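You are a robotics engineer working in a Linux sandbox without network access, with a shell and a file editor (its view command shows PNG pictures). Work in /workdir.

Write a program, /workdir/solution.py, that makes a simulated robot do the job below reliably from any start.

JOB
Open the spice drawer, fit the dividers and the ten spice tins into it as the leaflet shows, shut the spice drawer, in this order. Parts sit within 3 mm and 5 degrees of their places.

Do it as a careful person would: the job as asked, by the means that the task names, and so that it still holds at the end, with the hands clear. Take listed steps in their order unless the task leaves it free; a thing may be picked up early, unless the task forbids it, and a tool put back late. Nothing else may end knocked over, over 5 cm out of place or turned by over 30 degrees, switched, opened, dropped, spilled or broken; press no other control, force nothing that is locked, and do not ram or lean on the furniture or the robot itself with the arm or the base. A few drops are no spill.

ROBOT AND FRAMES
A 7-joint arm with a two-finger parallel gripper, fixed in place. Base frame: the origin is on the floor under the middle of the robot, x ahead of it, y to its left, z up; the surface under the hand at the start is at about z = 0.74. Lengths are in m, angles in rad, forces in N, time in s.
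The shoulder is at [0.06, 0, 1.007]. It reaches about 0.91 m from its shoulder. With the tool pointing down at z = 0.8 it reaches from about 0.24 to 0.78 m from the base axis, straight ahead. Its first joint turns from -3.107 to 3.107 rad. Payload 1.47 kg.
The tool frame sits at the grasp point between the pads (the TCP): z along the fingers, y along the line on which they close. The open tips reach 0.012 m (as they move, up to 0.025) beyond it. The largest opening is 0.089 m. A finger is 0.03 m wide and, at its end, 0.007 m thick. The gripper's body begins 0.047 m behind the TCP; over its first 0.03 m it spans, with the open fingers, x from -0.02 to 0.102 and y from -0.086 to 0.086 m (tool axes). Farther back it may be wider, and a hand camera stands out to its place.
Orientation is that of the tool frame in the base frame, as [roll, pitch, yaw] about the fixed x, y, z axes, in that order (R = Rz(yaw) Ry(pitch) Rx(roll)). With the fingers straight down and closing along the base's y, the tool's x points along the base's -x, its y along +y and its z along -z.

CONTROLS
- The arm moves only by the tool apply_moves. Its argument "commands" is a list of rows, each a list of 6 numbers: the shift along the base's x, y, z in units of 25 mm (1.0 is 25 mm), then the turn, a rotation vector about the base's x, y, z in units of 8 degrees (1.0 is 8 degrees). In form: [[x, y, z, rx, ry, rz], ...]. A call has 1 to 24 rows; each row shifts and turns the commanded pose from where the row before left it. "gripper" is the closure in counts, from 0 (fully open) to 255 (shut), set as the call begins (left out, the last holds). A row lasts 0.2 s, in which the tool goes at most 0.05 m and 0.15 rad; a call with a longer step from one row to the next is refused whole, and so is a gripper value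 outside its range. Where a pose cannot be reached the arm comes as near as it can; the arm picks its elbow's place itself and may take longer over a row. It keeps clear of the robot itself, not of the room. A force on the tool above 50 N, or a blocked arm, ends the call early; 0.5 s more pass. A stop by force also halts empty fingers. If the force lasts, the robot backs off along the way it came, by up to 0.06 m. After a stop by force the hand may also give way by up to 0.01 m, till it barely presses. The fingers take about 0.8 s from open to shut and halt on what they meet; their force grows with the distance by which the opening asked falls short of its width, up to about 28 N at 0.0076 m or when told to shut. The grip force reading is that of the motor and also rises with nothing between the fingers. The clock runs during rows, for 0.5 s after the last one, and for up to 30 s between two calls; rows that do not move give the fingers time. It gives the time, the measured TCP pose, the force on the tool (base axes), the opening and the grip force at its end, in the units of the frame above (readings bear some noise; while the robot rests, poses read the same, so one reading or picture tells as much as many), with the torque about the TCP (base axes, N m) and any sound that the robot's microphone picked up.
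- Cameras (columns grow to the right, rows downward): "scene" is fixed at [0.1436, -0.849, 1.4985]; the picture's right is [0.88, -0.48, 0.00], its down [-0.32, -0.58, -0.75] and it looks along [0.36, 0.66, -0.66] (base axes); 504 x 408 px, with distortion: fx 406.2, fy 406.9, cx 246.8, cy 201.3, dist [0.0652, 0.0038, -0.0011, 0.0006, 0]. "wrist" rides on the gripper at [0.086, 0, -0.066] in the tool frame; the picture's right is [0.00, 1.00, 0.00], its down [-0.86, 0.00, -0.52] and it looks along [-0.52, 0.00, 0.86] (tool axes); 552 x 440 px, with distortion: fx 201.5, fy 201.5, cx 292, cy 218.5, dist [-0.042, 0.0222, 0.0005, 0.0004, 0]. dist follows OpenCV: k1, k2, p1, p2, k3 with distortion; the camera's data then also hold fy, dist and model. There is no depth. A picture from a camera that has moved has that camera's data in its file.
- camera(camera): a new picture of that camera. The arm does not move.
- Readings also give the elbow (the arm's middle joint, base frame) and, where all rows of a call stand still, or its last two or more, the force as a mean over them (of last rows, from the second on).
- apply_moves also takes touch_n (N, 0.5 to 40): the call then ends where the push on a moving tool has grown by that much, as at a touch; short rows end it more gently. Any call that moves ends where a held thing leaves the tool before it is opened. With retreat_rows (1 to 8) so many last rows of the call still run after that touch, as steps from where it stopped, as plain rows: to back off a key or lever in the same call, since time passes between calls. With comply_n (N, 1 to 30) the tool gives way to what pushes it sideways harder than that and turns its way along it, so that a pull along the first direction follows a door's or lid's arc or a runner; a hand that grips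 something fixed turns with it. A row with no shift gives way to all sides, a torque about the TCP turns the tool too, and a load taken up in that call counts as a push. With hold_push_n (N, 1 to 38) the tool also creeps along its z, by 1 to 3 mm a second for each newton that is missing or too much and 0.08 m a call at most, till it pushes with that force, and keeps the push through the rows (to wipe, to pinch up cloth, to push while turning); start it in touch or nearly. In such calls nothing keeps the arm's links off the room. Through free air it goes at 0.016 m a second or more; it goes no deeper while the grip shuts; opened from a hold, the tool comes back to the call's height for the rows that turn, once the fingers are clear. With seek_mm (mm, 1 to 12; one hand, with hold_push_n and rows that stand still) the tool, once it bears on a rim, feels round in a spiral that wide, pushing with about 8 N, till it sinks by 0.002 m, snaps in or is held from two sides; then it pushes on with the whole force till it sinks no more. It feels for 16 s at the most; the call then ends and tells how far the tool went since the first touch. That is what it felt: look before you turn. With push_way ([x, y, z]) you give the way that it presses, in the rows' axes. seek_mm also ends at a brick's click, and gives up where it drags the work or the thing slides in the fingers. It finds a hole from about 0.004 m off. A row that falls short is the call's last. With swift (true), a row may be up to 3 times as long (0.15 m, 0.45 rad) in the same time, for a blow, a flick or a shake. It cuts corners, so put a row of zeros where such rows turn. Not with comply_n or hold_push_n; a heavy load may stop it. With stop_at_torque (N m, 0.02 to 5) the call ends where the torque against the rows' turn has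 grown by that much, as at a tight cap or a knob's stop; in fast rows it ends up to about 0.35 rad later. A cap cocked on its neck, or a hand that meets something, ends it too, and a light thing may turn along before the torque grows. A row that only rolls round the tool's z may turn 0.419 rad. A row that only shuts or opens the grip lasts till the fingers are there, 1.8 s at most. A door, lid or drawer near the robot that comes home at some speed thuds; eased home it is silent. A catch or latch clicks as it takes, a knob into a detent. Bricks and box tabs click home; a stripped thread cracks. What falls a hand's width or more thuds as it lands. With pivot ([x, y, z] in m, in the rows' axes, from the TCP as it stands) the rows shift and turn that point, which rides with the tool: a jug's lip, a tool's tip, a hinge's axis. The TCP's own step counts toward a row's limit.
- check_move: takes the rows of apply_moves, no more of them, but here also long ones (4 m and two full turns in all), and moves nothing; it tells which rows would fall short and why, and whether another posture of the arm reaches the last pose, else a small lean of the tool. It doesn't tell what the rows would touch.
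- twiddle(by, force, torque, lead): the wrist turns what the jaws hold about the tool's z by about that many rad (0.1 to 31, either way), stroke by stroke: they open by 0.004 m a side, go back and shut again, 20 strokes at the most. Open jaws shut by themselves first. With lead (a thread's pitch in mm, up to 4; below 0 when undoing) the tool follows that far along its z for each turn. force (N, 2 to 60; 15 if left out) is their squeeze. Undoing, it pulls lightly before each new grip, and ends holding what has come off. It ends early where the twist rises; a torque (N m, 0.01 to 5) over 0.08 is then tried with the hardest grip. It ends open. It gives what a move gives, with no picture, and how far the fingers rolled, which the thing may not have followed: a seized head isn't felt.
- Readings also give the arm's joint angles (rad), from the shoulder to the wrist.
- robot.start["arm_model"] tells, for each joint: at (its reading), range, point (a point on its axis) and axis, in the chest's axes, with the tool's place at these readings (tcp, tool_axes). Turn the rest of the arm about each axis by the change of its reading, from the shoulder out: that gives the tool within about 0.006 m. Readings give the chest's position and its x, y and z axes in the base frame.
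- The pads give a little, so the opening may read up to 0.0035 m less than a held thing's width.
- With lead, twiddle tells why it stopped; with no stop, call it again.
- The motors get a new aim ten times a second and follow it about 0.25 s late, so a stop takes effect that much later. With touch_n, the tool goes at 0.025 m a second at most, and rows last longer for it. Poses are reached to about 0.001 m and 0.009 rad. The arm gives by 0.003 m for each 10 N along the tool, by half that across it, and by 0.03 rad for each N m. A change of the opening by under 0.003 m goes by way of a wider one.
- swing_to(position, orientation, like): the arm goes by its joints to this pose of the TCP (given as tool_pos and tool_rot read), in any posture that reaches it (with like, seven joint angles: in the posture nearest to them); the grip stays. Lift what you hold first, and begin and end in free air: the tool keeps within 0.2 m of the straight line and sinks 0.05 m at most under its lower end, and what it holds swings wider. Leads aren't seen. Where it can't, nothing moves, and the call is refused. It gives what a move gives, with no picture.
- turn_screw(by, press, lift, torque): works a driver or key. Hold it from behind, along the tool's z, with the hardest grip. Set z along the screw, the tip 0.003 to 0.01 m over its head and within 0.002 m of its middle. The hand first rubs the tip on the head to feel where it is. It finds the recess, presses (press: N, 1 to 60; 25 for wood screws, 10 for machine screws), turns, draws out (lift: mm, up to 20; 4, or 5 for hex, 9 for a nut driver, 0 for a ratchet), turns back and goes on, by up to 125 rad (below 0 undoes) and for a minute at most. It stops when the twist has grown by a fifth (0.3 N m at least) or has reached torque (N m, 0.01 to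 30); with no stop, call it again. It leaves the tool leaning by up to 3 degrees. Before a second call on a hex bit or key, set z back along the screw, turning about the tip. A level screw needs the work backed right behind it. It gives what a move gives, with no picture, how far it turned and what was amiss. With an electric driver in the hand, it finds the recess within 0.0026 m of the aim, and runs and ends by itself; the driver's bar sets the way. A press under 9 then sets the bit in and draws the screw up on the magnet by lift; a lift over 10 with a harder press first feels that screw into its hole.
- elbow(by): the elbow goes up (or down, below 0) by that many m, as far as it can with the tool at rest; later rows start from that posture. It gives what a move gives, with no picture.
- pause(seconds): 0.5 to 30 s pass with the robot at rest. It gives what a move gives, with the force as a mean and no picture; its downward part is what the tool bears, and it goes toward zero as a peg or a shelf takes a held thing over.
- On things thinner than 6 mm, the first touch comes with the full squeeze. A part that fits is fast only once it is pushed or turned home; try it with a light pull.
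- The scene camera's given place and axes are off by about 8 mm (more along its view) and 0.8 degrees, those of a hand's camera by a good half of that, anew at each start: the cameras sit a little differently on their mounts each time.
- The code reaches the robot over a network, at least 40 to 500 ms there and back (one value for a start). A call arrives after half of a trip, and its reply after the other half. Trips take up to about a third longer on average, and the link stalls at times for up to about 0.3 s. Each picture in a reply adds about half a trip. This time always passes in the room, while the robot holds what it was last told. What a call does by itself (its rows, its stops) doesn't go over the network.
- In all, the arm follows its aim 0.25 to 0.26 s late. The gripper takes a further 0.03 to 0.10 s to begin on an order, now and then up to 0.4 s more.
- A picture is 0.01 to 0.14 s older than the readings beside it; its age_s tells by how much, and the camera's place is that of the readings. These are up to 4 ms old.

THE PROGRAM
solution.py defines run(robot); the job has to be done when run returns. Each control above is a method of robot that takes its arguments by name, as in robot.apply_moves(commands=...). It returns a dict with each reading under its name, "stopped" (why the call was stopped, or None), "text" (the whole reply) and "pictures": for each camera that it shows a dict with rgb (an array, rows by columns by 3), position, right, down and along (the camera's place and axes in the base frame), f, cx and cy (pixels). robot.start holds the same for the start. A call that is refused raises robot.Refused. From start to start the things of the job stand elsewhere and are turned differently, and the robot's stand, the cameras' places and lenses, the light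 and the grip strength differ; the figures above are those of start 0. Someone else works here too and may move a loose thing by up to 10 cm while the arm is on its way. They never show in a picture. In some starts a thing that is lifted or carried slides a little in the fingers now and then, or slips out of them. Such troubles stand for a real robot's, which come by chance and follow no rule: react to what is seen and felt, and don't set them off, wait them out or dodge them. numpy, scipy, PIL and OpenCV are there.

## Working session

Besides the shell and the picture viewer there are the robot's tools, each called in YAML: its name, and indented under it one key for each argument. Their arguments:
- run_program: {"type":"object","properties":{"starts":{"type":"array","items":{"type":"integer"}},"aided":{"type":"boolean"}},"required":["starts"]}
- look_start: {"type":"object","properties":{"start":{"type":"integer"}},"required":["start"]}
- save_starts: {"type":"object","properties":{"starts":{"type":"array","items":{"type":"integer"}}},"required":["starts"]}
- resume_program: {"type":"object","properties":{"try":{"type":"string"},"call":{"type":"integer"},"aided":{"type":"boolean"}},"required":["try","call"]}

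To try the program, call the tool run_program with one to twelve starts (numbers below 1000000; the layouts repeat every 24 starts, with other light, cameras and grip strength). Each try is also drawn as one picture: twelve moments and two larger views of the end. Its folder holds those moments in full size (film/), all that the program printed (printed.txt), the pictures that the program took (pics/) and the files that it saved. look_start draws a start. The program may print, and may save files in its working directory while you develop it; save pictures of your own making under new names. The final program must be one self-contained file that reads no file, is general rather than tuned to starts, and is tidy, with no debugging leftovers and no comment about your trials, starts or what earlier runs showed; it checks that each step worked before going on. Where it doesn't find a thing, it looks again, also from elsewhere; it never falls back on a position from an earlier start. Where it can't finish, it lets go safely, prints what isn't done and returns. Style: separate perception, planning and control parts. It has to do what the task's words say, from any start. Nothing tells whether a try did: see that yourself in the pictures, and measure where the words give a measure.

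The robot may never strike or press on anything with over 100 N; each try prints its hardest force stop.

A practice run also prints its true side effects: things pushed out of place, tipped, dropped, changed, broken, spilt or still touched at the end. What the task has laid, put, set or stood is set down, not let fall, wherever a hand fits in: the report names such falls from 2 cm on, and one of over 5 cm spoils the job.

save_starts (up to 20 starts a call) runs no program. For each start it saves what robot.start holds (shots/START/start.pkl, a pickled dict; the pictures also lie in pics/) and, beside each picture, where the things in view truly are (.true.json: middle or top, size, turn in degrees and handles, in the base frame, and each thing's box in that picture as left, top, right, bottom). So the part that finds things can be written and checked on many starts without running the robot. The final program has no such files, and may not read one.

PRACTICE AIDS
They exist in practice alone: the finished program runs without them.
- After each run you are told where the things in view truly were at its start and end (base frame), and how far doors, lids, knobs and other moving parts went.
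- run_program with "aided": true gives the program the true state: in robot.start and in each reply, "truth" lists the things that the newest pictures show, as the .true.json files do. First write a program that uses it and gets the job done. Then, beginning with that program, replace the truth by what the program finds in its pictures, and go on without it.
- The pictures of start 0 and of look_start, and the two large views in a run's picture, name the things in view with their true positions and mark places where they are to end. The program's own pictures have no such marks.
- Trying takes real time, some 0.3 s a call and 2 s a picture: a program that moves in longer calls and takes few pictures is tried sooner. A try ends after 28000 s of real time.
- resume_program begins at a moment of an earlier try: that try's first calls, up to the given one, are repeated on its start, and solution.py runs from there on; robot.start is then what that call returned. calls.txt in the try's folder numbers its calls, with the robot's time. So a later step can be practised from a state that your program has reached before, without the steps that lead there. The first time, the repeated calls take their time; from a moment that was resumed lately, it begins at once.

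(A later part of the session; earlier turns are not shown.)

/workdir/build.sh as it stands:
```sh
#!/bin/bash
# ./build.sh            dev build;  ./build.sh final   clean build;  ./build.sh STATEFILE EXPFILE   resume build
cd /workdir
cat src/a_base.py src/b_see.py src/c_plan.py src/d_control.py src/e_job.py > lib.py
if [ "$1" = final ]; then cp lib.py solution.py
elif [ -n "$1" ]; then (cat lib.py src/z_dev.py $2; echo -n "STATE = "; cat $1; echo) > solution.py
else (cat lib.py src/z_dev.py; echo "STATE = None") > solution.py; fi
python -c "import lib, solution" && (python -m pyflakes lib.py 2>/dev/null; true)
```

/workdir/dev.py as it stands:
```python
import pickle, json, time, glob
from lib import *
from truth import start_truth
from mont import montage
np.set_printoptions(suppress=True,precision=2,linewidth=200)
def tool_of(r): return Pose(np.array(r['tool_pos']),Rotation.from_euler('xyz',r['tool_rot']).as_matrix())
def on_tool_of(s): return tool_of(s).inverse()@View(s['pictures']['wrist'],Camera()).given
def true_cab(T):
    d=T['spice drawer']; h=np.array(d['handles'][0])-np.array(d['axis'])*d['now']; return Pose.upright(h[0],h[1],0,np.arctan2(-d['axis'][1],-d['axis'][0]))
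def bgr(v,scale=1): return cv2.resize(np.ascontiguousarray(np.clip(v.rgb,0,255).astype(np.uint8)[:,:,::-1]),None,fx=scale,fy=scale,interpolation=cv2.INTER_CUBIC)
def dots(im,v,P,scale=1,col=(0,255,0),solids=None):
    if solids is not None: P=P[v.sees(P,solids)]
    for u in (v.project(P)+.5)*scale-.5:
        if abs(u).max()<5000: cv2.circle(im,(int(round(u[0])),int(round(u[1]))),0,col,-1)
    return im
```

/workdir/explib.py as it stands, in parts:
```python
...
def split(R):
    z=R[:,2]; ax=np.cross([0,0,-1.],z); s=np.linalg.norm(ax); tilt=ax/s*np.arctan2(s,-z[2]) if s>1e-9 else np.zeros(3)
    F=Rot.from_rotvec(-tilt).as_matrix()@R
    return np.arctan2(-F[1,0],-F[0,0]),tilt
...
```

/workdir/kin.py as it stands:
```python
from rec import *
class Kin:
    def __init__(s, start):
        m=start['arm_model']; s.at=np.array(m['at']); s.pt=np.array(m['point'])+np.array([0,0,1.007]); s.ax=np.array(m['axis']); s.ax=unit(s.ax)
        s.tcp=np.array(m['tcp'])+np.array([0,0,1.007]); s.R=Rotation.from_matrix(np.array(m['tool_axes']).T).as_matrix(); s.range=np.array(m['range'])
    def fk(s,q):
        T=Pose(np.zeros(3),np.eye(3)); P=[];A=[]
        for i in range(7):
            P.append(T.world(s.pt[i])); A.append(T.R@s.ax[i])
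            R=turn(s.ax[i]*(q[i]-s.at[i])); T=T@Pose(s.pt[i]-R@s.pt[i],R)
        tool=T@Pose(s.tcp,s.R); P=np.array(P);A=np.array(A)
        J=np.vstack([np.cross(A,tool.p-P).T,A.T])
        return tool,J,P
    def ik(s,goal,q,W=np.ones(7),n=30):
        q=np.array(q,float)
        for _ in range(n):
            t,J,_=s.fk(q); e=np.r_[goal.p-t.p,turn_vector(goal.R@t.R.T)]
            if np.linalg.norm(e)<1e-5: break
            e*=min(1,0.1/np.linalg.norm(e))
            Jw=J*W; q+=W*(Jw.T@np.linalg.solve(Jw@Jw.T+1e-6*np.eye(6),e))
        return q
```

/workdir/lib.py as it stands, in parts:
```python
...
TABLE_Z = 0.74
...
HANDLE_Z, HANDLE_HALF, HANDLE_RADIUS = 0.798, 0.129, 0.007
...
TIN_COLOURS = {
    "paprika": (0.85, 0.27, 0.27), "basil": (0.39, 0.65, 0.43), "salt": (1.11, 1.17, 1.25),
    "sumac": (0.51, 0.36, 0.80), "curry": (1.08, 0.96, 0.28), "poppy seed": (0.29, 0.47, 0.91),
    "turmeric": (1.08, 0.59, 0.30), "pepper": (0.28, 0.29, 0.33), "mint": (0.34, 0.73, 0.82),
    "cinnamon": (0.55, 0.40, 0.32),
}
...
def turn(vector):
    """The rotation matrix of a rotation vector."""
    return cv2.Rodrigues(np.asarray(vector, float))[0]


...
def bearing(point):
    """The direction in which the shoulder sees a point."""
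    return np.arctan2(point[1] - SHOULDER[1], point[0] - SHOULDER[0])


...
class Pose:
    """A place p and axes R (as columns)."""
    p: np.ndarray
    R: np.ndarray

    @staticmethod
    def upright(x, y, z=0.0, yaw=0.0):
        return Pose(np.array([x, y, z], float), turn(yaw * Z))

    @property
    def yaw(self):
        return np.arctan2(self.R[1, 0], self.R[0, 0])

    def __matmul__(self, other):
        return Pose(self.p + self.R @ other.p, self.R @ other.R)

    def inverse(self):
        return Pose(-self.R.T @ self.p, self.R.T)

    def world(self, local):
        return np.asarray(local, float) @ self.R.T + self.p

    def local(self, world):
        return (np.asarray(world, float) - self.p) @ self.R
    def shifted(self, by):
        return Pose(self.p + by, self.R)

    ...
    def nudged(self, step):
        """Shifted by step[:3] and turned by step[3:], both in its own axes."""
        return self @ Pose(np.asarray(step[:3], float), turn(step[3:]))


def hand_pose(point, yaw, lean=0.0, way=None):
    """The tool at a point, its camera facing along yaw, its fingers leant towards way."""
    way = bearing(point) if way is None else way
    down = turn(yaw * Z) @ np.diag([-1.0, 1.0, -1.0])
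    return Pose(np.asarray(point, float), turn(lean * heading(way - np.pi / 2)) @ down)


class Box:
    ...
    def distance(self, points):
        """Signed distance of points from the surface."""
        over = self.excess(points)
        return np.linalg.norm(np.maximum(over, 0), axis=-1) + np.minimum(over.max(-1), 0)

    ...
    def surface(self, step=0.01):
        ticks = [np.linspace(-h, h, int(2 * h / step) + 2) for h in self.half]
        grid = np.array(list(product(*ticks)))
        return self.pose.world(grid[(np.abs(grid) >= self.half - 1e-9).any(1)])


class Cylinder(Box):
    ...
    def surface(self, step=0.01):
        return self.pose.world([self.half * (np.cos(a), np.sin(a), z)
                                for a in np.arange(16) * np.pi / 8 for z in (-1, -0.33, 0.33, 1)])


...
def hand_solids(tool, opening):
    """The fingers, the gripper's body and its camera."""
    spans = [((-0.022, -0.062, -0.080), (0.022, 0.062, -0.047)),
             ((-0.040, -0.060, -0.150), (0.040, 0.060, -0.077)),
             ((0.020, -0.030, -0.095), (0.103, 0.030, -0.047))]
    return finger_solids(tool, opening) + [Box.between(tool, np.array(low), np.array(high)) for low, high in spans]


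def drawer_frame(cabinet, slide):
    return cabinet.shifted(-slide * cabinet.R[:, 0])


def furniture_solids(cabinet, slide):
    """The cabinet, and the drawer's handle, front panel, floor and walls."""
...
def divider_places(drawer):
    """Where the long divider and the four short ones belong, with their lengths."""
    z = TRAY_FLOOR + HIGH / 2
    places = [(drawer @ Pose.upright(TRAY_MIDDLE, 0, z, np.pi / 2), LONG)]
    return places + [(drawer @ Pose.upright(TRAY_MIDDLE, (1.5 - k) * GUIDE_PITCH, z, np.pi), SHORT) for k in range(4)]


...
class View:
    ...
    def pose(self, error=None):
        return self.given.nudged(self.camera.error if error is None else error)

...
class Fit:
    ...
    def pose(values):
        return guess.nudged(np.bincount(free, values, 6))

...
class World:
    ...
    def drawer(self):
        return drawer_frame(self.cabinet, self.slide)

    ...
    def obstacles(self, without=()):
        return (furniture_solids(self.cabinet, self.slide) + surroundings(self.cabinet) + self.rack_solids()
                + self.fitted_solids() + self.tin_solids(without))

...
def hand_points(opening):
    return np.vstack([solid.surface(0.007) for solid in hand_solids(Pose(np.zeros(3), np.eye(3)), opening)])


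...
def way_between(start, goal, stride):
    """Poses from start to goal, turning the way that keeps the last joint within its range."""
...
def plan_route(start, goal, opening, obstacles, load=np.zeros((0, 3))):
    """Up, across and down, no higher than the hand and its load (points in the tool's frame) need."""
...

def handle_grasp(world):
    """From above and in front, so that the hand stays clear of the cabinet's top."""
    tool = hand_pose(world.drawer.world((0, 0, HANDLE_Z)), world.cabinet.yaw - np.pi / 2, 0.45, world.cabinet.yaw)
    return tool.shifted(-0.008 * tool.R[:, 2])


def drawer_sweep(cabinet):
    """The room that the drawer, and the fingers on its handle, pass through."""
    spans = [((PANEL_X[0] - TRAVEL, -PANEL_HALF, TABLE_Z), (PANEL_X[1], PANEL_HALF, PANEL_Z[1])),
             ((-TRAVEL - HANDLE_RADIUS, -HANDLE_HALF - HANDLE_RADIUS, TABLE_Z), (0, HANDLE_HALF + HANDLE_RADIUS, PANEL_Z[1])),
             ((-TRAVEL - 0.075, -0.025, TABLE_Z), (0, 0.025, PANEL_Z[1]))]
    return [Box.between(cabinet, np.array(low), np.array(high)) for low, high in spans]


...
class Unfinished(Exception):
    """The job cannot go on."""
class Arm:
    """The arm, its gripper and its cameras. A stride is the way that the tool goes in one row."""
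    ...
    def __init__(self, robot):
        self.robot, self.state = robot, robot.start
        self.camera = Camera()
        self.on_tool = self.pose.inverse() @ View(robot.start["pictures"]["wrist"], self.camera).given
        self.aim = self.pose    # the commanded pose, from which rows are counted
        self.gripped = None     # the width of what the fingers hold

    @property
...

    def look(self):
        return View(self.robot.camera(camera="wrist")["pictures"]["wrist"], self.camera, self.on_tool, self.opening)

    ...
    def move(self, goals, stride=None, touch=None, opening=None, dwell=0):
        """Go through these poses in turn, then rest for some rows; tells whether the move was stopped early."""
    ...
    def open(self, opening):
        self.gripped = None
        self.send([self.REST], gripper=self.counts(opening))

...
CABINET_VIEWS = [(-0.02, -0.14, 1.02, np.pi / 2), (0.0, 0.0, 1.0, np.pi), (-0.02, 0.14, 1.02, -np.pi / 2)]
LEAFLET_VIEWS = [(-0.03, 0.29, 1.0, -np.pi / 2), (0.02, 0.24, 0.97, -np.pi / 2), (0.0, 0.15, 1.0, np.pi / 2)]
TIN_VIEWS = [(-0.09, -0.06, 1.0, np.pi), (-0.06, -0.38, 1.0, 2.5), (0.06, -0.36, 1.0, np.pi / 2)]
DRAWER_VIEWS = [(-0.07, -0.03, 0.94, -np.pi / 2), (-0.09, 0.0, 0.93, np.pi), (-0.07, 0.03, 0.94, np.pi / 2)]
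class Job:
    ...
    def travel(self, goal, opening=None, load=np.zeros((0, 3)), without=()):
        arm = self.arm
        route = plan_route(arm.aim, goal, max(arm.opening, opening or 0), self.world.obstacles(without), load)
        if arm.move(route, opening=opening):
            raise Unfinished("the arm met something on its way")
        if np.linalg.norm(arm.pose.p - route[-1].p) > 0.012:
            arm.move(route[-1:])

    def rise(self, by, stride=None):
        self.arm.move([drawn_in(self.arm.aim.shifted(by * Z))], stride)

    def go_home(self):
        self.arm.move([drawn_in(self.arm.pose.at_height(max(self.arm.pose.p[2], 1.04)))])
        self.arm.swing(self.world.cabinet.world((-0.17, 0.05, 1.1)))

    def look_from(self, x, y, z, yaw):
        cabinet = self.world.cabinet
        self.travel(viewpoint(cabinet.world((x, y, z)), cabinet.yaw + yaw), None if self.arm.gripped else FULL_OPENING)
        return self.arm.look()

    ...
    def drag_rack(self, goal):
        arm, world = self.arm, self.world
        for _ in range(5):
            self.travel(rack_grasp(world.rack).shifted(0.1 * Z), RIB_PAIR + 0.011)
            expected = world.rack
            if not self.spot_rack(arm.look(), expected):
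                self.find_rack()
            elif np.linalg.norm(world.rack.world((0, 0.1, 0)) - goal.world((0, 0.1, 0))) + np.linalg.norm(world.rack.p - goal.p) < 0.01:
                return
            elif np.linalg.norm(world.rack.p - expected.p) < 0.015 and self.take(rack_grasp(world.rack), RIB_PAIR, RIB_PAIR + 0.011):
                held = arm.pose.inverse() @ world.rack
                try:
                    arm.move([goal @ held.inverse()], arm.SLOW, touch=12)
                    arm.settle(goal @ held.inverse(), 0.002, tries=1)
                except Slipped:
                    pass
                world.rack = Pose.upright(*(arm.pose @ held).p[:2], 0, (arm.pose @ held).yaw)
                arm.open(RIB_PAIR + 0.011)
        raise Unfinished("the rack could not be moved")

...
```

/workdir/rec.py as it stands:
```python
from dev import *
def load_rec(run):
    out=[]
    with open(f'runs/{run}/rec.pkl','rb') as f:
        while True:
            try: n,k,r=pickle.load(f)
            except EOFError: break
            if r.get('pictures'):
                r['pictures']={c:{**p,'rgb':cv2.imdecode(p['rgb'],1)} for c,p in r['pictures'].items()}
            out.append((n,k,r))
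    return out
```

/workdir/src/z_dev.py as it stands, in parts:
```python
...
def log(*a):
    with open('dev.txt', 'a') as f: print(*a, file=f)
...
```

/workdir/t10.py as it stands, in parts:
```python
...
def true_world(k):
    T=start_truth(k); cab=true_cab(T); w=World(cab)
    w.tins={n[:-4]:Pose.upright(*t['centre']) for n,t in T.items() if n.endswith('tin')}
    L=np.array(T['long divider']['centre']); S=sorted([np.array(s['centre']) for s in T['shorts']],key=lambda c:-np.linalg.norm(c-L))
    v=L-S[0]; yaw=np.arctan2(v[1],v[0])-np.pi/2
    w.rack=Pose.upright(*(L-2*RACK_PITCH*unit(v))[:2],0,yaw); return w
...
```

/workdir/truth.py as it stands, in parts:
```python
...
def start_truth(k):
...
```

```bash
cd /workdir && cat truth.py t10.py && cat > t25.py <<'E'
from kin import *
K=Kin(load_rec('010_start46')[0][2])
cabs=[true_cab(start_truth(s)) for s in range(24)]
print(np.array([[*c.p[:2],c.yaw,bearing(c.p)-c.yaw] for c in cabs]).T)
def grasp(cab,slide,lam,phi,side,d=0.013):
    tool=hand_pose(drawer_frame(cab,slide).world((0,0,HANDLE_Z)),cab.yaw+side*np.pi/2,lam,cab.yaw).nudged((0,0,0,0,phi,0))
    return tool.shifted(-d*tool.R[:,2])
def follow(q,a,b):
    Q=[]
    for p in way_between(a,b,0.015): q=K.ik(p,q); Q.append(q)
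    return np.array(Q)
for lam in (.2,.27,.35):
  for phi in (0,.2,.35,.5,-.2,-.35,-.5):
    out=[]
    for cab in cabs:
        home=hand_pose(cab.world((-.1,0,1.0)),cab.yaw+np.pi); q=K.ik(home,[bearing(home.p),-.2,0,2,0,1.2,0])
        side=-1
        g0,g1=grasp(cab,0,lam,phi,side),grasp(cab,TRAVEL,lam,phi,side)
        Q=[q[None]]
        seq=[home,g0.shifted(.09*Z),g0,g1,g1.shifted(.09*Z),home]
        for a,b in zip(seq,seq[1:]): Q.append(follow(Q[-1][-1],a,b))
        A=np.vstack(Q); out.append([A[:,5].min(),abs(A[:,2]).max(),abs(np.diff(Q[3],axis=0)).sum(0).max(),abs(A[-1,2]),A[:,3].max(),abs(A[:,6]).max()])
    out=np.array(out); pts=np.vstack([s.surface(.003) for s in hand_solids(g0,0.028)]); F=furniture_solids(cab,0)
    print(lam,phi,f'q6min {out[:,0].min():.2f} q3max {out[:,1].max():.2f} pullmotion {out[:,2].max():.2f} endq3 {out[:,3].max():.2f} q4 {out[:,4].max():.2f} q7 {out[:,5].max():.2f} clear case {F[0].distance(pts).min()*1e3:.1f} panel {F[2].distance(pts).min()*1e3:.1f}')
E
python t25.py
```

```text
import json, numpy as np
def start_truth(k):
    T={}; shorts=[]
    for c in ['scene','wrist']:
        for t in json.load(open(f'/workdir/shots/{k}/pics/000_{c}.true.json'))['things']:
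            if t['name']=='short divider':
                if not any(np.allclose(t['centre'],s['centre']) for s in shorts): shorts.append(t)
            else: T.setdefault(t['name'],t)
    T['shorts']=shorts
    return T
from dev import *
def true_world(k):
    T=start_truth(k); cab=true_cab(T); w=World(cab)
    w.tins={n[:-4]:Pose.upright(*t['centre']) for n,t in T.items() if n.endswith('tin')}
    L=np.array(T['long divider']['centre']); S=sorted([np.array(s['centre']) for s in T['shorts']],key=lambda c:-np.linalg.norm(c-L))
    v=L-S[0]; yaw=np.arctan2(v[1],v[0])-np.pi/2
    w.rack=Pose.upright(*(L-2*RACK_PITCH*unit(v))[:2],0,yaw); return w
if __name__=='__main__':
  for k in range(24):
    w=true_world(k); t=time.time(); out=[]
    r=plan_rack_place(w); sh=np.r_[w.rack.local(r.p)[:2]*1e3,np.degrees(r.yaw-w.rack.yaw)].round(); tr=time.time()-t; w.rack=r
    for it in range(15):
        todo=tins_to_move(w)
        if not todo: break
        for n in todo:
            g=any_tin_grasp(w,n)
            if g is not None: break
        else: out.append('NOGRASP '+str(todo)); break
        held=g.inverse()@Pose.upright(*w.tins[n].p,hand_angles(g)[0])
        p=plan_parking(w,n,held)
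        if p is None: out.append('NOPARK '+n); break
        q=p@held; out.append(f"{n[:3]}:{np.degrees(np.linalg.norm(hand_angles(g)[1])):.0f}/{np.degrees(twist(g)):.0f}/r{np.degrees(g.R[2,1]):.0f}/{np.linalg.norm(q.p-w.tins[n].p)*100:.0f}cm"); w.tins[n]=Pose.upright(*q.p)
    w.slide=TRAVEL; dv=[]
    for slot in (4,3,2,1,0):
        L=w.racked.pop(slot); ps=rack_slot(w.rack,slot); g=divider_grasp(ps,L,w.obstacles())
        dv.append('NONE' if g is None else f"{np.degrees(np.linalg.norm(hand_angles(g)[1])):.0f}/{np.degrees(twist(g)):.0f}/{g.local(ps.p)[0]*1e3:.0f}")
    print(k,len(w.tins),'shift',sh,round(tr,1),' '.join(out),'|',' '.join(dv),round(time.time()-t,1))
[[ 0.61  0.56  0.61  0.56  0.56  0.56  0.34  0.41  0.61  0.27  0.56  0.61  0.56  0.51  0.41  0.56  0.61  0.61  0.56  0.41  0.56  0.56  0.56  0.56]
 [-0.07  0.08  0.03  0.18  0.08  0.08  0.45  0.38 -0.02  0.52 -0.07  0.03  0.08  0.13  0.38 -0.02  0.03 -0.02 -0.02  0.45  0.03  0.08  0.08 -0.07]
 [ 0.    0.    0.    0.    0.    0.    0.79  0.79  0.    0.79  0.    0.    0.    0.    0.79  0.    0.    0.    0.    0.79  0.    0.    0.    0.  ]
 [-0.13  0.16  0.05  0.35  0.16  0.16  0.23  0.04 -0.04  0.41 -0.14  0.05  0.16  0.28  0.04 -0.04  0.05 -0.04 -0.04  0.13  0.06  0.16  0.16 -0.14]]
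0.2 0 q6min 0.28 q3max 0.28 pullmotion 0.59 endq3 0.28 q4 2.99 q7 1.88 clear case 1.4 panel 7.9
0.2 0.2 q6min 0.19 q3max 0.46 pullmotion 0.57 endq3 0.46 q4 3.06 q7 2.36 clear case -2.5 panel 4.0
0.2 0.35 q6min 0.21 q3max 0.64 pullmotion 0.56 endq3 0.64 q4 3.05 q7 2.58 clear case -6.4 panel 2.2
0.2 0.5 q6min 0.33 q3max 0.67 pullmotion 0.56 endq3 0.67 q4 3.04 q7 2.74 clear case -11.1 panel 1.3
0.2 -0.2 q6min 0.31 q3max 0.17 pullmotion 0.57 endq3 0.04 q4 2.91 q7 1.41 clear case -2.5 panel 4.0
0.2 -0.35 q6min 0.42 q3max 0.17 pullmotion 0.56 endq3 0.11 q4 2.88 q7 1.18 clear case -6.4 panel 2.2
0.2 -0.5 q6min 0.57 q3max 0.21 pullmotion 0.56 endq3 0.12 q4 2.84 q7 0.99 clear case -11.1 panel 1.3
0.27 0 q6min 0.17 q3max 0.37 pullmotion 0.57 endq3 0.37 q4 3.03 q7 1.99 clear case 4.9 panel 11.9
0.27 0.2 q6min 0.08 q3max 0.60 pullmotion 0.56 endq3 0.60 q4 3.11 q7 2.51 clear case 0.5 panel 8.0
0.27 0.35 q6min 0.12 q3max 0.83 pullmotion 0.56 endq3 0.83 q4 3.09 q7 2.70 clear case -3.1 panel 5.2
0.27 0.5 q6min 0.24 q3max 0.75 pullmotion 0.56 endq3 0.75 q4 3.09 q7 2.85 clear case -7.6 panel 3.7
0.27 -0.2 q6min 0.22 q3max 0.26 pullmotion 0.55 endq3 0.13 q4 2.95 q7 1.37 clear case 0.5 panel 8.0
0.27 -0.35 q6min 0.36 q3max 0.17 pullmotion 0.55 endq3 0.17 q4 2.92 q7 1.11 clear case -3.1 panel 5.2
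0.27 -0.5 q6min 0.53 q3max 0.22 pullmotion 0.55 endq3 0.16 q4 2.88 q7 0.90 clear case -7.6 panel 3.7
0.35 0 q6min 0.04 q3max 0.66 pullmotion 0.58 endq3 0.66 q4 3.07 q7 2.28 clear case 9.0 panel 16.5
0.35 0.2 q6min -0.05 q3max 0.90 pullmotion 0.73 endq3 0.90 q4 3.14 q7 2.72 clear case 4.8 panel 12.7
0.35 0.35 q6min -0.03 q3max 1.20 pullmotion 0.78 endq3 1.20 q4 3.15 q7 2.86 clear case 0.2 panel 9.4
0.35 0.5 q6min 0.12 q3max 0.82 pullmotion 0.59 endq3 0.82 q4 3.14 q7 2.98 clear case -3.9 panel 6.8
0.35 -0.2 q6min 0.13 q3max 0.38 pullmotion 0.52 endq3 0.30 q4 2.99 q7 1.31 clear case 4.8 panel 12.7
0.35 -0.35 q6min 0.30 q3max 0.25 pullmotion 0.53 endq3 0.25 q4 2.96 q7 1.01 clear case 0.2 panel 9.4
0.35 -0.5 q6min 0.49 q3max 0.25 pullmotion 0.54 endq3 0.21 q4 2.93 q7 0.79 clear case -3.9 panel 6.8
```

```bash
cd /workdir && sed -i 's/for lam in (.2,.27,.35):/for lam in (.3,.4,.45,.55):/; s/for phi in (0,.2,.35,.5,-.2,-.35,-.5):/for phi in (0,-.1,-.25,-.35,-.45):/' t25.py && python t25.py | tail -20
```

```text
0.3 0 q6min 0.12 q3max 0.44 pullmotion 0.57 endq3 0.44 q4 3.04 q7 2.07 clear case 6.4 panel 13.6
0.3 -0.1 q6min 0.11 q3max 0.26 pullmotion 0.56 endq3 0.11 q4 3.00 q7 1.57 clear case 4.6 panel 11.8
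0.3 -0.25 q6min 0.23 q3max 0.27 pullmotion 0.54 endq3 0.20 q4 2.95 q7 1.25 clear case 1.0 panel 8.7
0.3 -0.35 q6min 0.34 q3max 0.20 pullmotion 0.54 endq3 0.20 q4 2.94 q7 1.07 clear case -1.8 panel 6.7
0.3 -0.45 q6min 0.45 q3max 0.21 pullmotion 0.54 endq3 0.19 q4 2.91 q7 0.93 clear case -4.3 panel 5.4
0.4 0 q6min -0.05 q3max 1.09 pullmotion 1.08 endq3 1.09 q4 3.08 q7 2.65 clear case 11.6 panel 17.5
0.4 -0.1 q6min -0.03 q3max 0.60 pullmotion 1.00 endq3 0.45 q4 3.02 q7 1.55 clear case 10.2 panel 16.9
0.4 -0.25 q6min 0.14 q3max 0.39 pullmotion 0.57 endq3 0.39 q4 3.00 q7 1.14 clear case 6.4 panel 14.4
0.4 -0.35 q6min 0.27 q3max 0.30 pullmotion 0.52 endq3 0.30 q4 2.99 q7 0.94 clear case 3.3 panel 12.1
0.4 -0.45 q6min 0.40 q3max 0.25 pullmotion 0.53 endq3 0.25 q4 2.97 q7 0.81 clear case 0.0 panel 9.9
0.45 0 q6min -0.16 q3max 4.23 pullmotion 3.16 endq3 4.23 q4 3.09 q7 3.09 clear case 14.3 panel 18.2
0.45 -0.1 q6min -1.59 q3max 3.60 pullmotion 2.31 endq3 3.47 q4 3.04 q7 2.15 clear case 13.2 panel 17.5
0.45 -0.25 q6min 0.10 q3max 0.45 pullmotion 0.64 endq3 0.45 q4 3.04 q7 1.06 clear case 9.3 panel 16.5
0.45 -0.35 q6min 0.25 q3max 0.33 pullmotion 0.52 endq3 0.33 q4 3.02 q7 0.90 clear case 6.1 panel 14.9
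0.45 -0.45 q6min 0.39 q3max 0.27 pullmotion 0.53 endq3 0.27 q4 3.00 q7 0.75 clear case 2.7 panel 12.4
0.55 0 q6min -1.56 q3max 3.99 pullmotion 1.47 endq3 3.99 q4 3.14 q7 4.96 clear case 15.9 panel 18.3
0.55 -0.1 q6min -1.52 q3max 3.76 pullmotion 1.36 endq3 3.76 q4 3.13 q7 4.16 clear case 15.2 panel 17.6
0.55 -0.25 q6min -1.65 q3max 1.38 pullmotion 0.59 endq3 1.38 q4 3.09 q7 2.09 clear case 14.2 panel 16.6
0.55 -0.35 q6min 0.15 q3max 0.31 pullmotion 0.52 endq3 0.31 q4 3.09 q7 0.85 clear case 12.3 panel 16.0
0.55 -0.45 q6min 0.34 q3max 0.33 pullmotion 0.52 endq3 0.29 q4 3.05 q7 0.66 clear case 8.8 panel 15.5
```

```bash
cd /workdir && python - <<'E'
p='src/c_plan.py'; s=open(p).read()
a=s.index('def handle_grasp'); b=s.index('def drawer_sweep')
s=s[:a]+'''def handle_grasp(world):
    """Leant forward to clear the cabinet's top, and sideways so that the wrist never lines up with the forearm."""
    tool = hand_pose(world.drawer.world((0, 0, HANDLE_Z)), world.cabinet.yaw - np.pi / 2, 0.45, world.cabinet.yaw)
    return tool.nudged((0, 0, 0, 0, -0.35, 0)).nudged((0, 0, -0.012, 0, 0, 0))


'''+s[b:]
open(p,'w').write(s)

p='src/d_control.py'; s=open(p).read()
s=s.replace('''            self.gripped = None
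            raise Slipped''','''            self.open(self.gripped + 0.01)
            raise Slipped''')
s=s.replace('''    def look(self):''','''    @property
    def contorted(self):
        """Whether the wrist has flipped over or the elbow has swung far out."""
        joints = self.state["joint angles"]
        return joints[5] < -0.2 or abs(joints[2]) > 1.4

    def look(self):''')
open(p,'w').write(s)

p='src/e_job.py'; s=open(p).read()
a=s.index('        route = plan_route('); b=s.index('    def rise(')
s=s[:a]+'''        for attempt in range(3):
            if arm.contorted or attempt == 2:
                self.go_home()
            route = plan_route(arm.aim, goal, max(arm.opening, opening or 0), self.world.obstacles(without), load)
            if arm.move(route, opening=opening):
                raise Unfinished("the arm met something on its way")
            if np.linalg.norm(arm.pose.p - route[-1].p) < 0.012:
                return

'''+s[b:]
s=s.replace('''            except Slipped:
                break
            if self.press_home():''','''            except Slipped:
                world.racked[slot] = divider_places(world.drawer)[index][1]
                continue
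            if self.press_home():''')
open(p,'w').write(s)
E
./build.sh
cat > mock.py <<'E'
"""kinematic dry run of the whole job on all layouts: postures, joint limits, clearances"""
from kin import *
import lib, sys
from t10 import true_world
S=load_rec('010_start46')[0][2]; K=Kin(S)
class Bot:
    Refused=KeyError
    def __init__(s):
        s.q=np.array(S['joint angles']); s.cmd=K.fk(s.q)[0]; s.w=.089; s.start={**S,**s.state()}; s.log=[]; s.job=None; s.tag=''; s.t=0; s.calls=0; s.hold=0
    def state(s,stopped=None):
        t=K.fk(s.q)[0]
        return {'tool_pos':t.p,'tool_rot':Rotation.from_matrix(t.R).as_euler('xyz'),'width':s.w,'wrist_force':[0,0,0],'wrist_torque':[0,0,0],'joint angles':s.q,'stopped':stopped}
    def apply_moves(s,commands,gripper=None,touch_n=None):
        s.calls+=1; s.t+=.8
        if gripper is not None: s.w=max(.089*(1-gripper/255),s.hold if gripper==255 else 0)
        obst=s.job.world.obstacles() if s.job else []
        for c in commands:
            c=np.array(c); assert np.linalg.norm(c[:3])*.025<=.05 and np.linalg.norm(c[3:])*np.radians(8)<=.15,(c,s.tag)
            s.t+=max(.2,np.linalg.norm(c[:3]) if touch_n else 0)
            for h in range(2):
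                s.cmd=Pose(s.cmd.p+c[:3]*.0125,turn(c[3:]*np.radians(4))@s.cmd.R); s.q=K.ik(s.cmd,s.q)
                t=K.fk(s.q)[0]; lim=np.minimum(s.q-K.range[:,0],K.range[:,1]-s.q)
                pts=t.world(hand_points(round(s.w,3))); near=[o for o in obst if np.linalg.norm(o.pose.p-t.p)<np.linalg.norm(o.half)+.2 and not s.own(o,t)]
                clear=min([o.distance(pts).min() for o in near]+[pts[:,2].min()-TABLE_Z])
                s.log.append((s.tag,s.q[5],abs(s.q[2]),lim.min(),lim.argmin(),np.linalg.norm(t.p-s.cmd.p),clear))
        return s.state()
    def own(s,o,t): return o.distance(t.world((0,0,.018))[None])[0]<.03 and s.tag.split('/')[-1] in ('take','set_tin_down','slide_drawer','press_home','insert_divider','ease_in','drag_rack','fit_divider','place_tin','park_tin') or (s.job.arm.gripped and isinstance(o,Cylinder) and np.linalg.norm(o.pose.p-s.src)<.002)
    def swing_to(s,position,orientation,like):
        s.cmd=Pose(np.array(position),Rotation.from_euler('xyz',orientation).as_matrix()); s.q=K.ik(s.cmd,like,n=60); s.log.append(('SWING '+s.tag,1,0,1,0,0,1)); return s.state()
F=lib.Fit(np.zeros(1),1.,100)
class MJ(Job):
    def find_cabinet(s): s.go_home(); [s.look_from(*x) for x in CABINET_VIEWS]
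    def read_leaflet(s): s.look_from(*LEAFLET_VIEWS[0]); s.plan=list(TIN_COLOURS)
    def find_tins(s,n): [s.look_from(*x) for x in TIN_VIEWS]
    def spot_rack(s,*a): return True
    def spot_tin(s,name,w): s.arm.robot.src=s.world.tins[name].p; return True
    def check_slide(s,*a): pass
    def see_held_divider(s,h,l): return h
    def take(s,g,width,*a):
        s.arm.robot.hold=width; r=Job.take(s,g,width,*a); s.arm.robot.hold=0; return r
    def press_home(s): Job.press_home(s); return True
    def tin_miss(s,*a): return 0
    def check_contents(s): [s.look_from(*x) for x in DRAWER_VIEWS[1:2]]
lib.calibrate=lambda a,b,cab,slide,*r:(cab,slide,F)
lib.fit_standing_divider=lambda v,g,*a:(g,F); lib.wood_view=lambda v,w:v; lib.fit_held=lambda v,g,*a,**k:(g,F)
class V: pass
def look(s): v=V(); v.tool=s.pose; s.robot.t+=.5; return v
Arm.look=look
def tagged(n,f):
    def g(s,*a,**k):
        b=s.arm.robot; old=b.tag; b.tag=old+'/'+n+(f'({a[0]})' if a and isinstance(a[0],str) and not old.count('(') else '') if n not in('rise',) else old
        try: return f(s,*a,**k)
        finally: b.tag=old
    return g
for n,f in list(vars(Job).items()):
    if callable(f) and n!='__init__': setattr(Job,n,tagged(n,f))
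for k in map(int,sys.argv[1:]):
    b=Bot(); b.src=np.zeros(3); j=MJ(b); j.world=true_world(k); b.job=j; err=''
    try:
        for f in (j.survey,j.make_way,j.open_drawer,j.fit_dividers,j.fit_tins,j.shut_drawer,j.return_rack,j.withdraw): f()
    except Unfinished as e: err=str(e)
    L=b.log; m=lambda i,f:f(L,key=lambda l:l[i]); sh=lambda l:l[0][-50:]
    print(k,err,f't {b.t:.0f} calls {b.calls} swings',[l[0] for l in L if l[0].startswith('SWING')][1:],f'\n   q6 {m(1,min)[1]:.2f} {sh(m(1,min))} | q3 {m(2,max)[2]:.2f} {sh(m(2,max))} | lim {m(3,min)[3]:.2f} j{m(3,min)[4]+1} {sh(m(3,min))} | miss {m(5,max)[5]*1e3:.1f} {sh(m(5,max)) if m(5,max)[5]>.001 else ""}')
    w={}
    for l in L:
        if l[6]<.004: w[l[0]]=min(w.get(l[0],1),l[6])
    print('   tight',{a[-45:]:round(v*1e3,1) for a,v in w.items()},flush=True)
E
time python mock.py 22
```

```text
22  t 469 calls 218 swings [] 
   q6 0.40 /shut_drawer/slide_drawer | q3 1.44 /fit_tins/fit_tin(turmeric)/place_tin/travel | lim 0.30 j4 /open_drawer/slide_drawer | miss 0.0 
   tight {'/fit_dividers/fit_divider/press_home': np.float64(3.9), '_tins/fit_tin(paprika)/place_tin/set_tin_down': np.float64(2.4), 'it_tins/fit_tin(basil)/place_tin/set_tin_down': np.float64(0.4), 'fit_tins/fit_tin(salt)/place_tin/set_tin_down': np.float64(0.4), 'it_tins/fit_tin(sumac)/place_tin/set_tin_down': np.float64(0.4), 'it_tins/fit_tin(curry)/place_tin/set_tin_down': np.float64(0.4), 'ns/fit_tin(poppy seed)/place_tin/set_tin_down': np.float64(2.4), 'tins/fit_tin(turmeric)/place_tin/set_tin_down': np.float64(0.4), 't_tins/fit_tin(pepper)/place_tin/set_tin_down': np.float64(0.4), 'fit_tins/fit_tin(mint)/place_tin/set_tin_down': np.float64(0.4), 'tins/fit_tin(cinnamon)/place_tin/set_tin_down': np.float64(0.4), '/shut_drawer/slide_drawer': np.float64(-13.1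)}
real	0m40.109s
user	0m40.054s
sys	0m0.205s
```

```bash
cd /workdir && python - <<'E'
p='src/e_job.py'; s=open(p).read()
s=s.replace("if arm.contorted or attempt == 2:","if attempt == 2 or (arm.contorted and not arm.gripped):")
open(p,'w').write(s)
p='mock.py'; s=open(p).read()
s=s.replace("if l[6]<.004: w[l[0]]","if l[6]<.004 and not l[0].endswith(('place_tin/set_tin_down','shut_drawer/slide_drawer','press_home')): w[l[0]]").replace("round(v*1e3,1)","round(float(v)*1e3,1)")
open(p,'w').write(s)
E
./build.sh; export OMP_NUM_THREADS=1 OPENBLAS_NUM_THREADS=1; (python mock.py $(seq 0 11) > mockA.txt 2>&1 &) ; (python mock.py $(seq 12 23) > mockB.txt 2>&1 &); sleep 2; echo started
```

```text
started
```

run_program:
  starts: [22,46,70,94]
  aided: true

```text
start 22: the program ran to its end; ended at 496 s after 299 calls; force stops 0; side effects: none; picture: runs/011_start22/film.png
truly, at the start (base frame, m): spice drawer middle [0.648, 0.08, 0.781], slid to 0.0 (shut 0.0, open 0.175); long divider middle [0.484, 0.528, 0.768], turned -4.0 degrees; short divider middle [0.482, 0.486, 0.768], turned -4.0 degrees; short divider middle [0.479, 0.444, 0.768], turned -4.0 degrees; short divider middle [0.476, 0.402, 0.768], turned -4.0 degrees; short divider middle [0.474, 0.36, 0.768], turned -4.0 degrees; paprika tin middle [0.542, -0.45, 0.77], turned 34.0 degrees; basil tin middle [0.682, -0.206, 0.77], turned 97.0 degrees; salt tin middle [0.409, -0.353, 0.77], turned 158.0 degrees; sumac tin middle [0.519, -0.151, 0.77], turned 132.0 degrees; curry tin middle [0.38, -0.052, 0.77], turned 116.0 degrees; poppy seed tin middle [0.541, -0.227, 0.77], turned 105.0 degrees; turmeric tin middle [0.321, -0.308, 0.77], turned 62.0 degrees; pepper tin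 middle [0.43, -0.261, 0.77], turned 68.0 degrees; mint tin middle [0.545, -0.33, 0.77], turned -120.0 degrees; cinnamon tin middle [0.393, -0.456, 0.77], turned -66.0 degrees
truly, at the end (base frame, m): spice drawer middle [0.473, 0.08, 0.781], slid to 0.1749 (shut 0.0, open 0.175); long divider middle [0.506, 0.08, 0.782], turned -90.0 degrees; short divider middle [0.506, 0.176, 0.782], turned 0.0 degrees; short divider middle [0.505, 0.112, 0.782], turned 0.0 degrees; short divider middle [0.506, 0.048, 0.782], turned 0.0 degrees; short divider middle [0.506, -0.015, 0.782], turned 0.0 degrees; paprika tin middle [0.539, 0.206, 0.792], turned -85.0 degrees; basil tin middle [0.682, -0.206, 0.77], turned 97.0 degrees; salt tin middle [0.409, -0.353, 0.77], turned 158.0 degrees; sumac tin middle [0.519, -0.151, 0.77], turned 132.0 degrees; curry tin middle [0.368, -0.122, 0.77], turned 104.0 degrees; poppy seed tin middle [0.541, -0.227, 0.77], turned 105.0 degrees; turmeric tin middle [0.321, -0.308, 0.77], turned 62.0 degrees; pepper tin middle [0.43, -0.261, 0.77], turned 68.0 degrees; mint tin middle [0.545, -0.33, 0.77], turned -120.0 degrees; cinnamon tin middle [0.393, -0.456, 0.77], turned -66.0 degrees
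truly, parts that move: spice drawer slides from 0 (shut) to 175 (open) mm: 0 at the start, 0 to 175 on the way, 174.9 at the end
Done: look over the table
Done: clear the drawer's way
Done: open the drawer
Done: fit the dividers
Stopped, as the paprika tin could not be fitted. Not done: fit the tins; shut the drawer; put the rack back
calls 299

start 46: the program ran to its end; ended at 524 s after 318 calls; force stops 0; side effects: none; picture: runs/011_start46/film.png
truly, at the start (base frame, m): spice drawer middle [0.648, 0.08, 0.781], slid to 0.0 (shut 0.0, open 0.175); long divider middle [0.484, 0.528, 0.768], turned -4.0 degrees; short divider middle [0.482, 0.486, 0.768], turned -4.0 degrees; short divider middle [0.479, 0.444, 0.768], turned -4.0 degrees; short divider middle [0.476, 0.402, 0.768], turned -4.0 degrees; short divider middle [0.474, 0.36, 0.768], turned -4.0 degrees; paprika tin middle [0.542, -0.45, 0.77], turned 34.0 degrees; basil tin middle [0.682, -0.206, 0.77], turned 97.0 degrees; salt tin middle [0.409, -0.353, 0.77], turned 158.0 degrees; sumac tin middle [0.519, -0.151, 0.77], turned 132.0 degrees; curry tin middle [0.38, -0.052, 0.77], turned 116.0 degrees; poppy seed tin middle [0.541, -0.227, 0.77], turned 105.0 degrees; turmeric tin middle [0.321, -0.308, 0.77], turned 62.0 degrees; pepper tin middle [0.43, -0.261, 0.77], turned 68.0 degrees; mint tin middle [0.545, -0.33, 0.77], turned -120.0 degrees; cinnamon tin middle [0.393, -0.456, 0.77], turned -66.0 degrees
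truly, at the end (base frame, m): spice drawer middle [0.473, 0.08, 0.781], slid to 0.175 (shut 0.0, open 0.175); long divider middle [0.506, 0.08, 0.782], turned -90.0 degrees; short divider middle [0.506, 0.176, 0.782], turned 0.0 degrees; short divider middle [0.506, 0.112, 0.782], turned 0.0 degrees; short divider middle [0.506, 0.049, 0.782], turned 0.0 degrees; short divider middle [0.506, -0.015, 0.782], turned 0.0 degrees; paprika tin middle [0.539, 0.21, 0.792], turned 57.0 degrees; basil tin middle [0.542, 0.145, 0.792], turned 154.0 degrees; salt tin middle [0.409, -0.353, 0.77], turned 158.0 degrees; sumac tin middle [0.519, -0.151, 0.77], turned 132.0 degrees; curry tin middle [0.375, -0.129, 0.77], turned 103.0 degrees; poppy seed tin middle [0.541, -0.227, 0.77], turned 105.0 degrees; turmeric tin middle [0.321, -0.308, 0.77], turned 62.0 degrees; pepper tin middle [0.43, -0.261, 0.77], turned 68.0 degrees; mint tin middle [0.545, -0.33, 0.77], turned -120.0 degrees; cinnamon tin middle [0.393, -0.456, 0.77], turned -66.0 degrees
truly, parts that move: spice drawer slides from 0 (shut) to 175 (open) mm: 0 at the start, 0 to 175 on the way, 175 at the end
Done: look over the table
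Done: clear the drawer's way
Done: open the drawer
Done: fit the dividers
Stopped, as the basil tin could not be fitted. Not done: fit the tins; shut the drawer; put the rack back
calls 318

start 70: the program ran to its end; ended at 121 s after 50 calls; force stops 0; side effects: none; picture: runs/011_start70/film.png
truly, at the start (base frame, m): spice drawer middle [0.648, 0.08, 0.781], slid to 0.0 (shut 0.0, open 0.175); long divider middle [0.484, 0.528, 0.768], turned -4.0 degrees; short divider middle [0.482, 0.486, 0.768], turned -4.0 degrees; short divider middle [0.479, 0.444, 0.768], turned -4.0 degrees; short divider middle [0.476, 0.402, 0.768], turned -4.0 degrees; short divider middle [0.474, 0.36, 0.768], turned -4.0 degrees; paprika tin middle [0.542, -0.45, 0.77], turned 34.0 degrees; basil tin middle [0.682, -0.206, 0.77], turned 97.0 degrees; salt tin middle [0.409, -0.353, 0.77], turned 158.0 degrees; sumac tin middle [0.519, -0.151, 0.77], turned 132.0 degrees; curry tin middle [0.38, -0.052, 0.77], turned 116.0 degrees; poppy seed tin middle [0.541, -0.227, 0.77], turned 105.0 degrees; turmeric tin middle [0.321, -0.308, 0.77], turned 62.0 degrees; pepper tin middle [0.43, -0.261, 0.77], turned 68.0 degrees; mint tin middle [0.545, -0.33, 0.77], turned -120.0 degrees; cinnamon tin middle [0.393, -0.456, 0.77], turned -66.0 degrees
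truly, at the end (base frame, m): spice drawer middle [0.648, 0.08, 0.781], slid to 0.0 (shut 0.0, open 0.175); long divider middle [0.484, 0.528, 0.768], turned -4.0 degrees; short divider middle [0.482, 0.486, 0.768], turned -4.0 degrees; short divider middle [0.479, 0.444, 0.768], turned -4.0 degrees; short divider middle [0.476, 0.402, 0.768], turned -4.0 degrees; short divider middle [0.474, 0.36, 0.768], turned -4.0 degrees; paprika tin middle [0.542, -0.45, 0.77], turned 34.0 degrees; basil tin middle [0.682, -0.206, 0.77], turned 97.0 degrees; salt tin middle [0.409, -0.353, 0.77], turned 158.0 degrees; sumac tin middle [0.519, -0.151, 0.77], turned 132.0 degrees; curry tin middle [0.37, -0.122, 0.77], turned 104.0 degrees; poppy seed tin middle [0.541, -0.227, 0.77], turned 105.0 degrees; turmeric tin middle [0.321, -0.308, 0.77], turned 62.0 degrees; pepper tin middle [0.43, -0.261, 0.77], turned 68.0 degrees; mint tin middle [0.545, -0.33, 0.77], turned -120.0 degrees; cinnamon tin middle [0.393, -0.456, 0.77], turned -66.0 degrees
truly, parts that move: spice drawer slides from 0 (shut) to 175 (open) mm: 0 at the start, 0 to 0 on the way, 0 at the end
Done: look over the table
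Stopped, as no sight of: paprika. Not done: clear the drawer's way; open the drawer; fit the dividers; fit the tins; shut the drawer; put the rack back
calls 50

start 94: the program ran to its end; ended at 189 s after 100 calls; force stops 0; side effects: none; picture: runs/011_start94/film.png
truly, at the start (base frame, m): spice drawer middle [0.648, 0.08, 0.781], slid to 0.0 (shut 0.0, open 0.175); long divider middle [0.485, 0.528, 0.768], turned -4.0 degrees; short divider middle [0.482, 0.486, 0.768], turned -4.0 degrees; short divider middle [0.479, 0.444, 0.768], turned -4.0 degrees; short divider middle [0.477, 0.402, 0.768], turned -4.0 degrees; short divider middle [0.474, 0.36, 0.768], turned -4.0 degrees; paprika tin middle [0.542, -0.451, 0.77], turned 34.0 degrees; basil tin middle [0.682, -0.207, 0.77], turned 97.0 degrees; salt tin middle [0.409, -0.353, 0.77], turned 158.0 degrees; sumac tin middle [0.518, -0.151, 0.77], turned 132.0 degrees; curry tin middle [0.38, -0.052, 0.77], turned 116.0 degrees; poppy seed tin middle [0.541, -0.228, 0.77], turned 105.0 degrees; turmeric tin middle [0.321, -0.308, 0.77], turned 62.0 degrees; pepper tin middle [0.43, -0.261, 0.77], turned 68.0 degrees; mint tin middle [0.545, -0.33, 0.77], turned -120.0 degrees; cinnamon tin middle [0.393, -0.456, 0.77], turned -66.0 degrees
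truly, at the end (base frame, m): spice drawer middle [0.473, 0.08, 0.781], slid to 0.1747 (shut 0.0, open 0.175); long divider middle [0.506, 0.081, 0.782], turned -90.0 degrees; short divider middle [0.487, 0.479, 0.763], turned 5.0 degrees; short divider middle [0.479, 0.444, 0.768], turned -4.0 degrees; short divider middle [0.477, 0.402, 0.768], turned -4.0 degrees; short divider middle [0.474, 0.36, 0.768], turned -4.0 degrees; sumac tin middle [0.518, -0.151, 0.77], turned 132.0 degrees; curry tin middle [0.374, -0.13, 0.77], turned 103.0 degrees; poppy seed tin middle [0.541, -0.228, 0.77], turned 105.0 degrees; pepper tin middle [0.43, -0.261, 0.77], turned 68.0 degrees; cinnamon tin middle [0.393, -0.456, 0.77], turned -66.0 degrees; divider rack middle [0.479, 0.444, 0.75], turned -94.0 degrees; leaflet middle [0.818, 0.505, 0.873], turned -95.0 degrees
truly, parts that move: spice drawer slides from 0 (shut) to 175 (open) mm: 0 at the start, 0 to 175 on the way, 174.7 at the end
Done: look over the table
Done: clear the drawer's way
Done: open the drawer
Stopped, as a divider could not be fitted. Not done: fit the dividers; fit the tins; shut the drawer; put the rack back
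calls 100
```

```bash
cd /workdir; cat mockA.txt mockB.txt | cut -c1-330
```

```text
0  t 545 calls 263 swings ['SWING /make_way/look_from/travel/go_home'] 
   q6 -0.25 /make_way/park_tin(sumac)/set_tin_down | q3 2.71 /make_way/look_from/travel/go_home | lim -0.08 j1 /make_way/look_from/travel | miss 0.0 
   tight {}
1  t 530 calls 253 swings [] 
   q6 0.49 /make_way/park_tin(turmeric)/take_tin/take | q3 0.73 /fit_tins/fit_tin(poppy seed)/place_tin/travel | lim 0.29 j4 /open_drawer/slide_drawer | miss 0.0 
   tight {'/make_way/park_tin(turmeric)/take_tin/take': 3.6, '/make_way/park_tin(turmeric)/set_tin_down': 3.9}
2  t 570 calls 276 swings [] 
   q6 0.38 /shut_drawer/slide_drawer | q3 0.85 /fit_tins/fit_tin(turmeric)/place_tin/travel | lim 0.37 j4 /open_drawer/slide_drawer | miss 0.0 
   tight {'/make_way/drag_rack/take': 2.7, '/make_way/drag_rack': 2.0, '/make_way/park_tin(cinnamon)/take_tin/take': 3.7, '/make_way/park_tin(paprika)/take_tin/take': 3.7, '/make_way/park_tin(pepper)/take_tin/take': 3.7}
3  t 539 calls 258 swings [] 
   q6 0.54 /make_way/park_tin(pepper)/take_tin/take | q3 0.72 /survey/go_home | lim 0.51 j4 /fit_tins/fit_tin(turmeric)/take_tin/take | miss 0.0 
   tight {'/make_way/drag_rack/take': 2.7, '/make_way/drag_rack': 2.0, '/make_way/park_tin(poppy seed)/take_tin/take': 3.7}
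4  t 524 calls 250 swings ['SWING /shut_drawer/slide_drawer/travel/go_home'] 
   q6 0.41 /fit_dividers/fit_divider/insert_divider | q3 2.16 /shut_drawer/slide_drawer/travel/go_home | lim 0.30 j4 /make_way/park_tin(turmeric)/take_tin/take | miss 0.0 
   tight {'/make_way/drag_rack/take': 2.7, '/make_way/drag_rack': 2.0, '/make_way/park_tin(paprika)/take_tin/take': 3.7}
5  t 560 calls 267 swings [] 
   q6 0.43 /open_drawer/slide_drawer/take | q3 1.00 /fit_tins/fit_tin(turmeric)/take_tin/take | lim 0.30 j4 /open_drawer/slide_drawer | miss 0.0 
   tight {'/make_way/drag_rack/take': 2.7, '/make_way/drag_rack': 2.0}
6  t 502 calls 236 swings [] 
   q6 0.52 /open_drawer/slide_drawer/take | q3 0.87 /fit_tins/fit_tin(mint)/place_tin/travel | lim 0.43 j4 /open_drawer/slide_drawer | miss 0.0 
   tight {'/make_way/park_tin(salt)/take_tin/take': 3.7, '/make_way/park_tin(cinnamon)/take_tin/take': 3.7}
7  t 515 calls 244 swings [] 
   q6 0.37 /shut_drawer/slide_drawer | q3 0.92 /fit_tins/fit_tin(mint)/place_tin/travel | lim 0.25 j4 /open_drawer/slide_drawer | miss 0.0 
   tight {}
8  t 561 calls 268 swings ['SWING /open_drawer/look_from/travel/go_home'] 
   q6 0.04 /open_drawer/slide_drawer | q3 2.93 /open_drawer/look_from/travel/go_home | lim -0.00 j1 /open_drawer/look_from/travel/go_home | miss 0.0 
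   tight {'/make_way/drag_rack/take': 2.7, '/make_way/drag_rack': 2.0, '/make_way/park_tin(curry)/take_tin/take': 3.7}
9  t 530 calls 250 swings [] 
   q6 0.51 /make_way/park_tin(basil)/set_tin_down | q3 0.72 /survey/go_home | lim 0.43 j4 /make_way/park_tin(basil)/set_tin_down | miss 0.0 
   tight {'/make_way/drag_rack/take': 2.7, '/make_way/drag_rack': 2.0, '/make_way/park_tin(cinnamon)/take_tin/take': 3.7}
10  t 551 calls 267 swings [] 
   q6 0.21 /shut_drawer/slide_drawer | q3 1.16 /fit_tins/fit_tin(paprika)/place_tin/travel | lim 0.14 j4 /open_drawer/slide_drawer | miss 0.0 
   tight {'/make_way/drag_rack/take': 2.7, '/make_way/drag_rack': 2.0}
11  t 528 calls 253 swings [] 
   q6 -0.05 /make_way/park_tin(poppy seed)/set_tin_down | q3 2.15 /shut_drawer/slide_drawer/travel | lim 0.28 j4 /shut_drawer/slide_drawer/take | miss 0.0 
   tight {}
12  t 517 calls 244 swings [] 
   q6 0.43 /shut_drawer/slide_drawer | q3 1.05 /fit_tins/fit_tin(cinnamon)/place_tin/travel | lim 0.29 j4 /open_drawer/slide_drawer | miss 0.0 
   tight {'/make_way/park_tin(sumac)/take_tin/take': 3.7}
13  t 525 calls 244 swings [] 
   q6 0.53 /make_way/park_tin(cinnamon)/take_tin/take | q3 0.72 /survey/go_home | lim 0.21 j4 /fit_tins/fit_tin(salt)/take_tin/take | miss 0.0 
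   tight {'/make_way/park_tin(basil)/take_tin/take': 3.7, '/make_way/park_tin(sumac)/take_tin/take': 3.7, '/make_way/park_tin(sumac)/set_tin_down': 3.3}
14  t 538 calls 262 swings [] 
   q6 0.26 /shut_drawer/slide_drawer | q3 1.41 /shut_drawer/slide_drawer/travel | lim 0.27 j4 /open_drawer/slide_drawer | miss 0.0 
   tight {'/make_way/park_tin(basil)/take_tin/take': 3.7}
15  t 532 calls 253 swings [] 
   q6 0.18 /open_drawer/slide_drawer | q3 0.84 /fit_tins/fit_tin(cinnamon)/take_tin/take | lim 0.11 j4 /open_drawer/slide_drawer | miss 0.0 
   tight {'/fit_dividers/fit_divider/insert_divider': 0.6}
16  t 528 calls 253 swings [] 
   q6 0.27 /make_way/park_tin(mint)/take_tin/take | q3 1.56 /withdraw | lim 0.33 j4 /open_drawer/slide_drawer | miss 0.0 
   tight {'/make_way/park_tin(paprika)/take_tin/take': 3.7}
17  t 554 calls 264 swings [] 
   q6 0.16 /open_drawer/slide_drawer | q3 1.51 /withdraw | lim 0.27 j4 /open_drawer/slide_drawer | miss 0.0 
   tight {'/make_way/park_tin(sumac)/take_tin/take': 3.7}
18  t 559 calls 268 swings ['SWING /fit_tins/fit_tin(sumac)/take_tin/travel/go_home'] 
   q6 0.28 /open_drawer/slide_drawer/take | q3 2.14 /fit_tins/fit_tin(paprika)/take_tin/take | lim 0.16 j4 /shut_drawer/slide_drawer/take | miss 0.0 
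   tight {'/make_way/drag_rack/take': 2.7, '/make_way/drag_rack': 2.0, '/fit_dividers/fit_divider/insert_divider': 0.6}
19  t 514 calls 240 swings [] 
   q6 0.33 /shut_drawer/slide_drawer | q3 1.24 /fit_tins/fit_tin(curry)/take_tin/take | lim 0.48 j4 /open_drawer/slide_drawer | miss 0.0 
   tight {'/make_way/drag_rack/take': 2.7, '/make_way/drag_rack': 2.0}
20  t 541 calls 258 swings [] 
   q6 0.28 /shut_drawer/slide_drawer | q3 1.97 /fit_tins/fit_tin(cinnamon)/place_tin/travel | lim 0.22 j4 /open_drawer/slide_drawer | miss 0.0 
   tight {'/make_way/drag_rack/take': 2.7, '/make_way/drag_rack': 2.0, '/make_way/park_tin(cinnamon)/take_tin/take': 3.7}
21  t 509 calls 240 swings [] 
   q6 0.46 /shut_drawer/slide_drawer | q3 0.96 /fit_tins/fit_tin(turmeric)/place_tin/travel | lim 0.29 j4 /open_drawer/slide_drawer | miss 0.0 
   tight {'/make_way/drag_rack/take': 2.7, '/make_way/drag_rack': 2.0}
22  t 469 calls 218 swings [] 
   q6 0.40 /shut_drawer/slide_drawer | q3 1.44 /fit_tins/fit_tin(turmeric)/place_tin/travel | lim 0.30 j4 /open_drawer/slide_drawer | miss 0.0 
   tight {}
23  t 511 calls 244 swings [] 
   q6 0.04 /shut_drawer/slide_drawer/take | q3 0.92 /shut_drawer/slide_drawer | lim 0.10 j4 /open_drawer/slide_drawer | miss 0.0 
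   tight {'/make_way/park_tin(paprika)/take_tin/take': 3.7}
```

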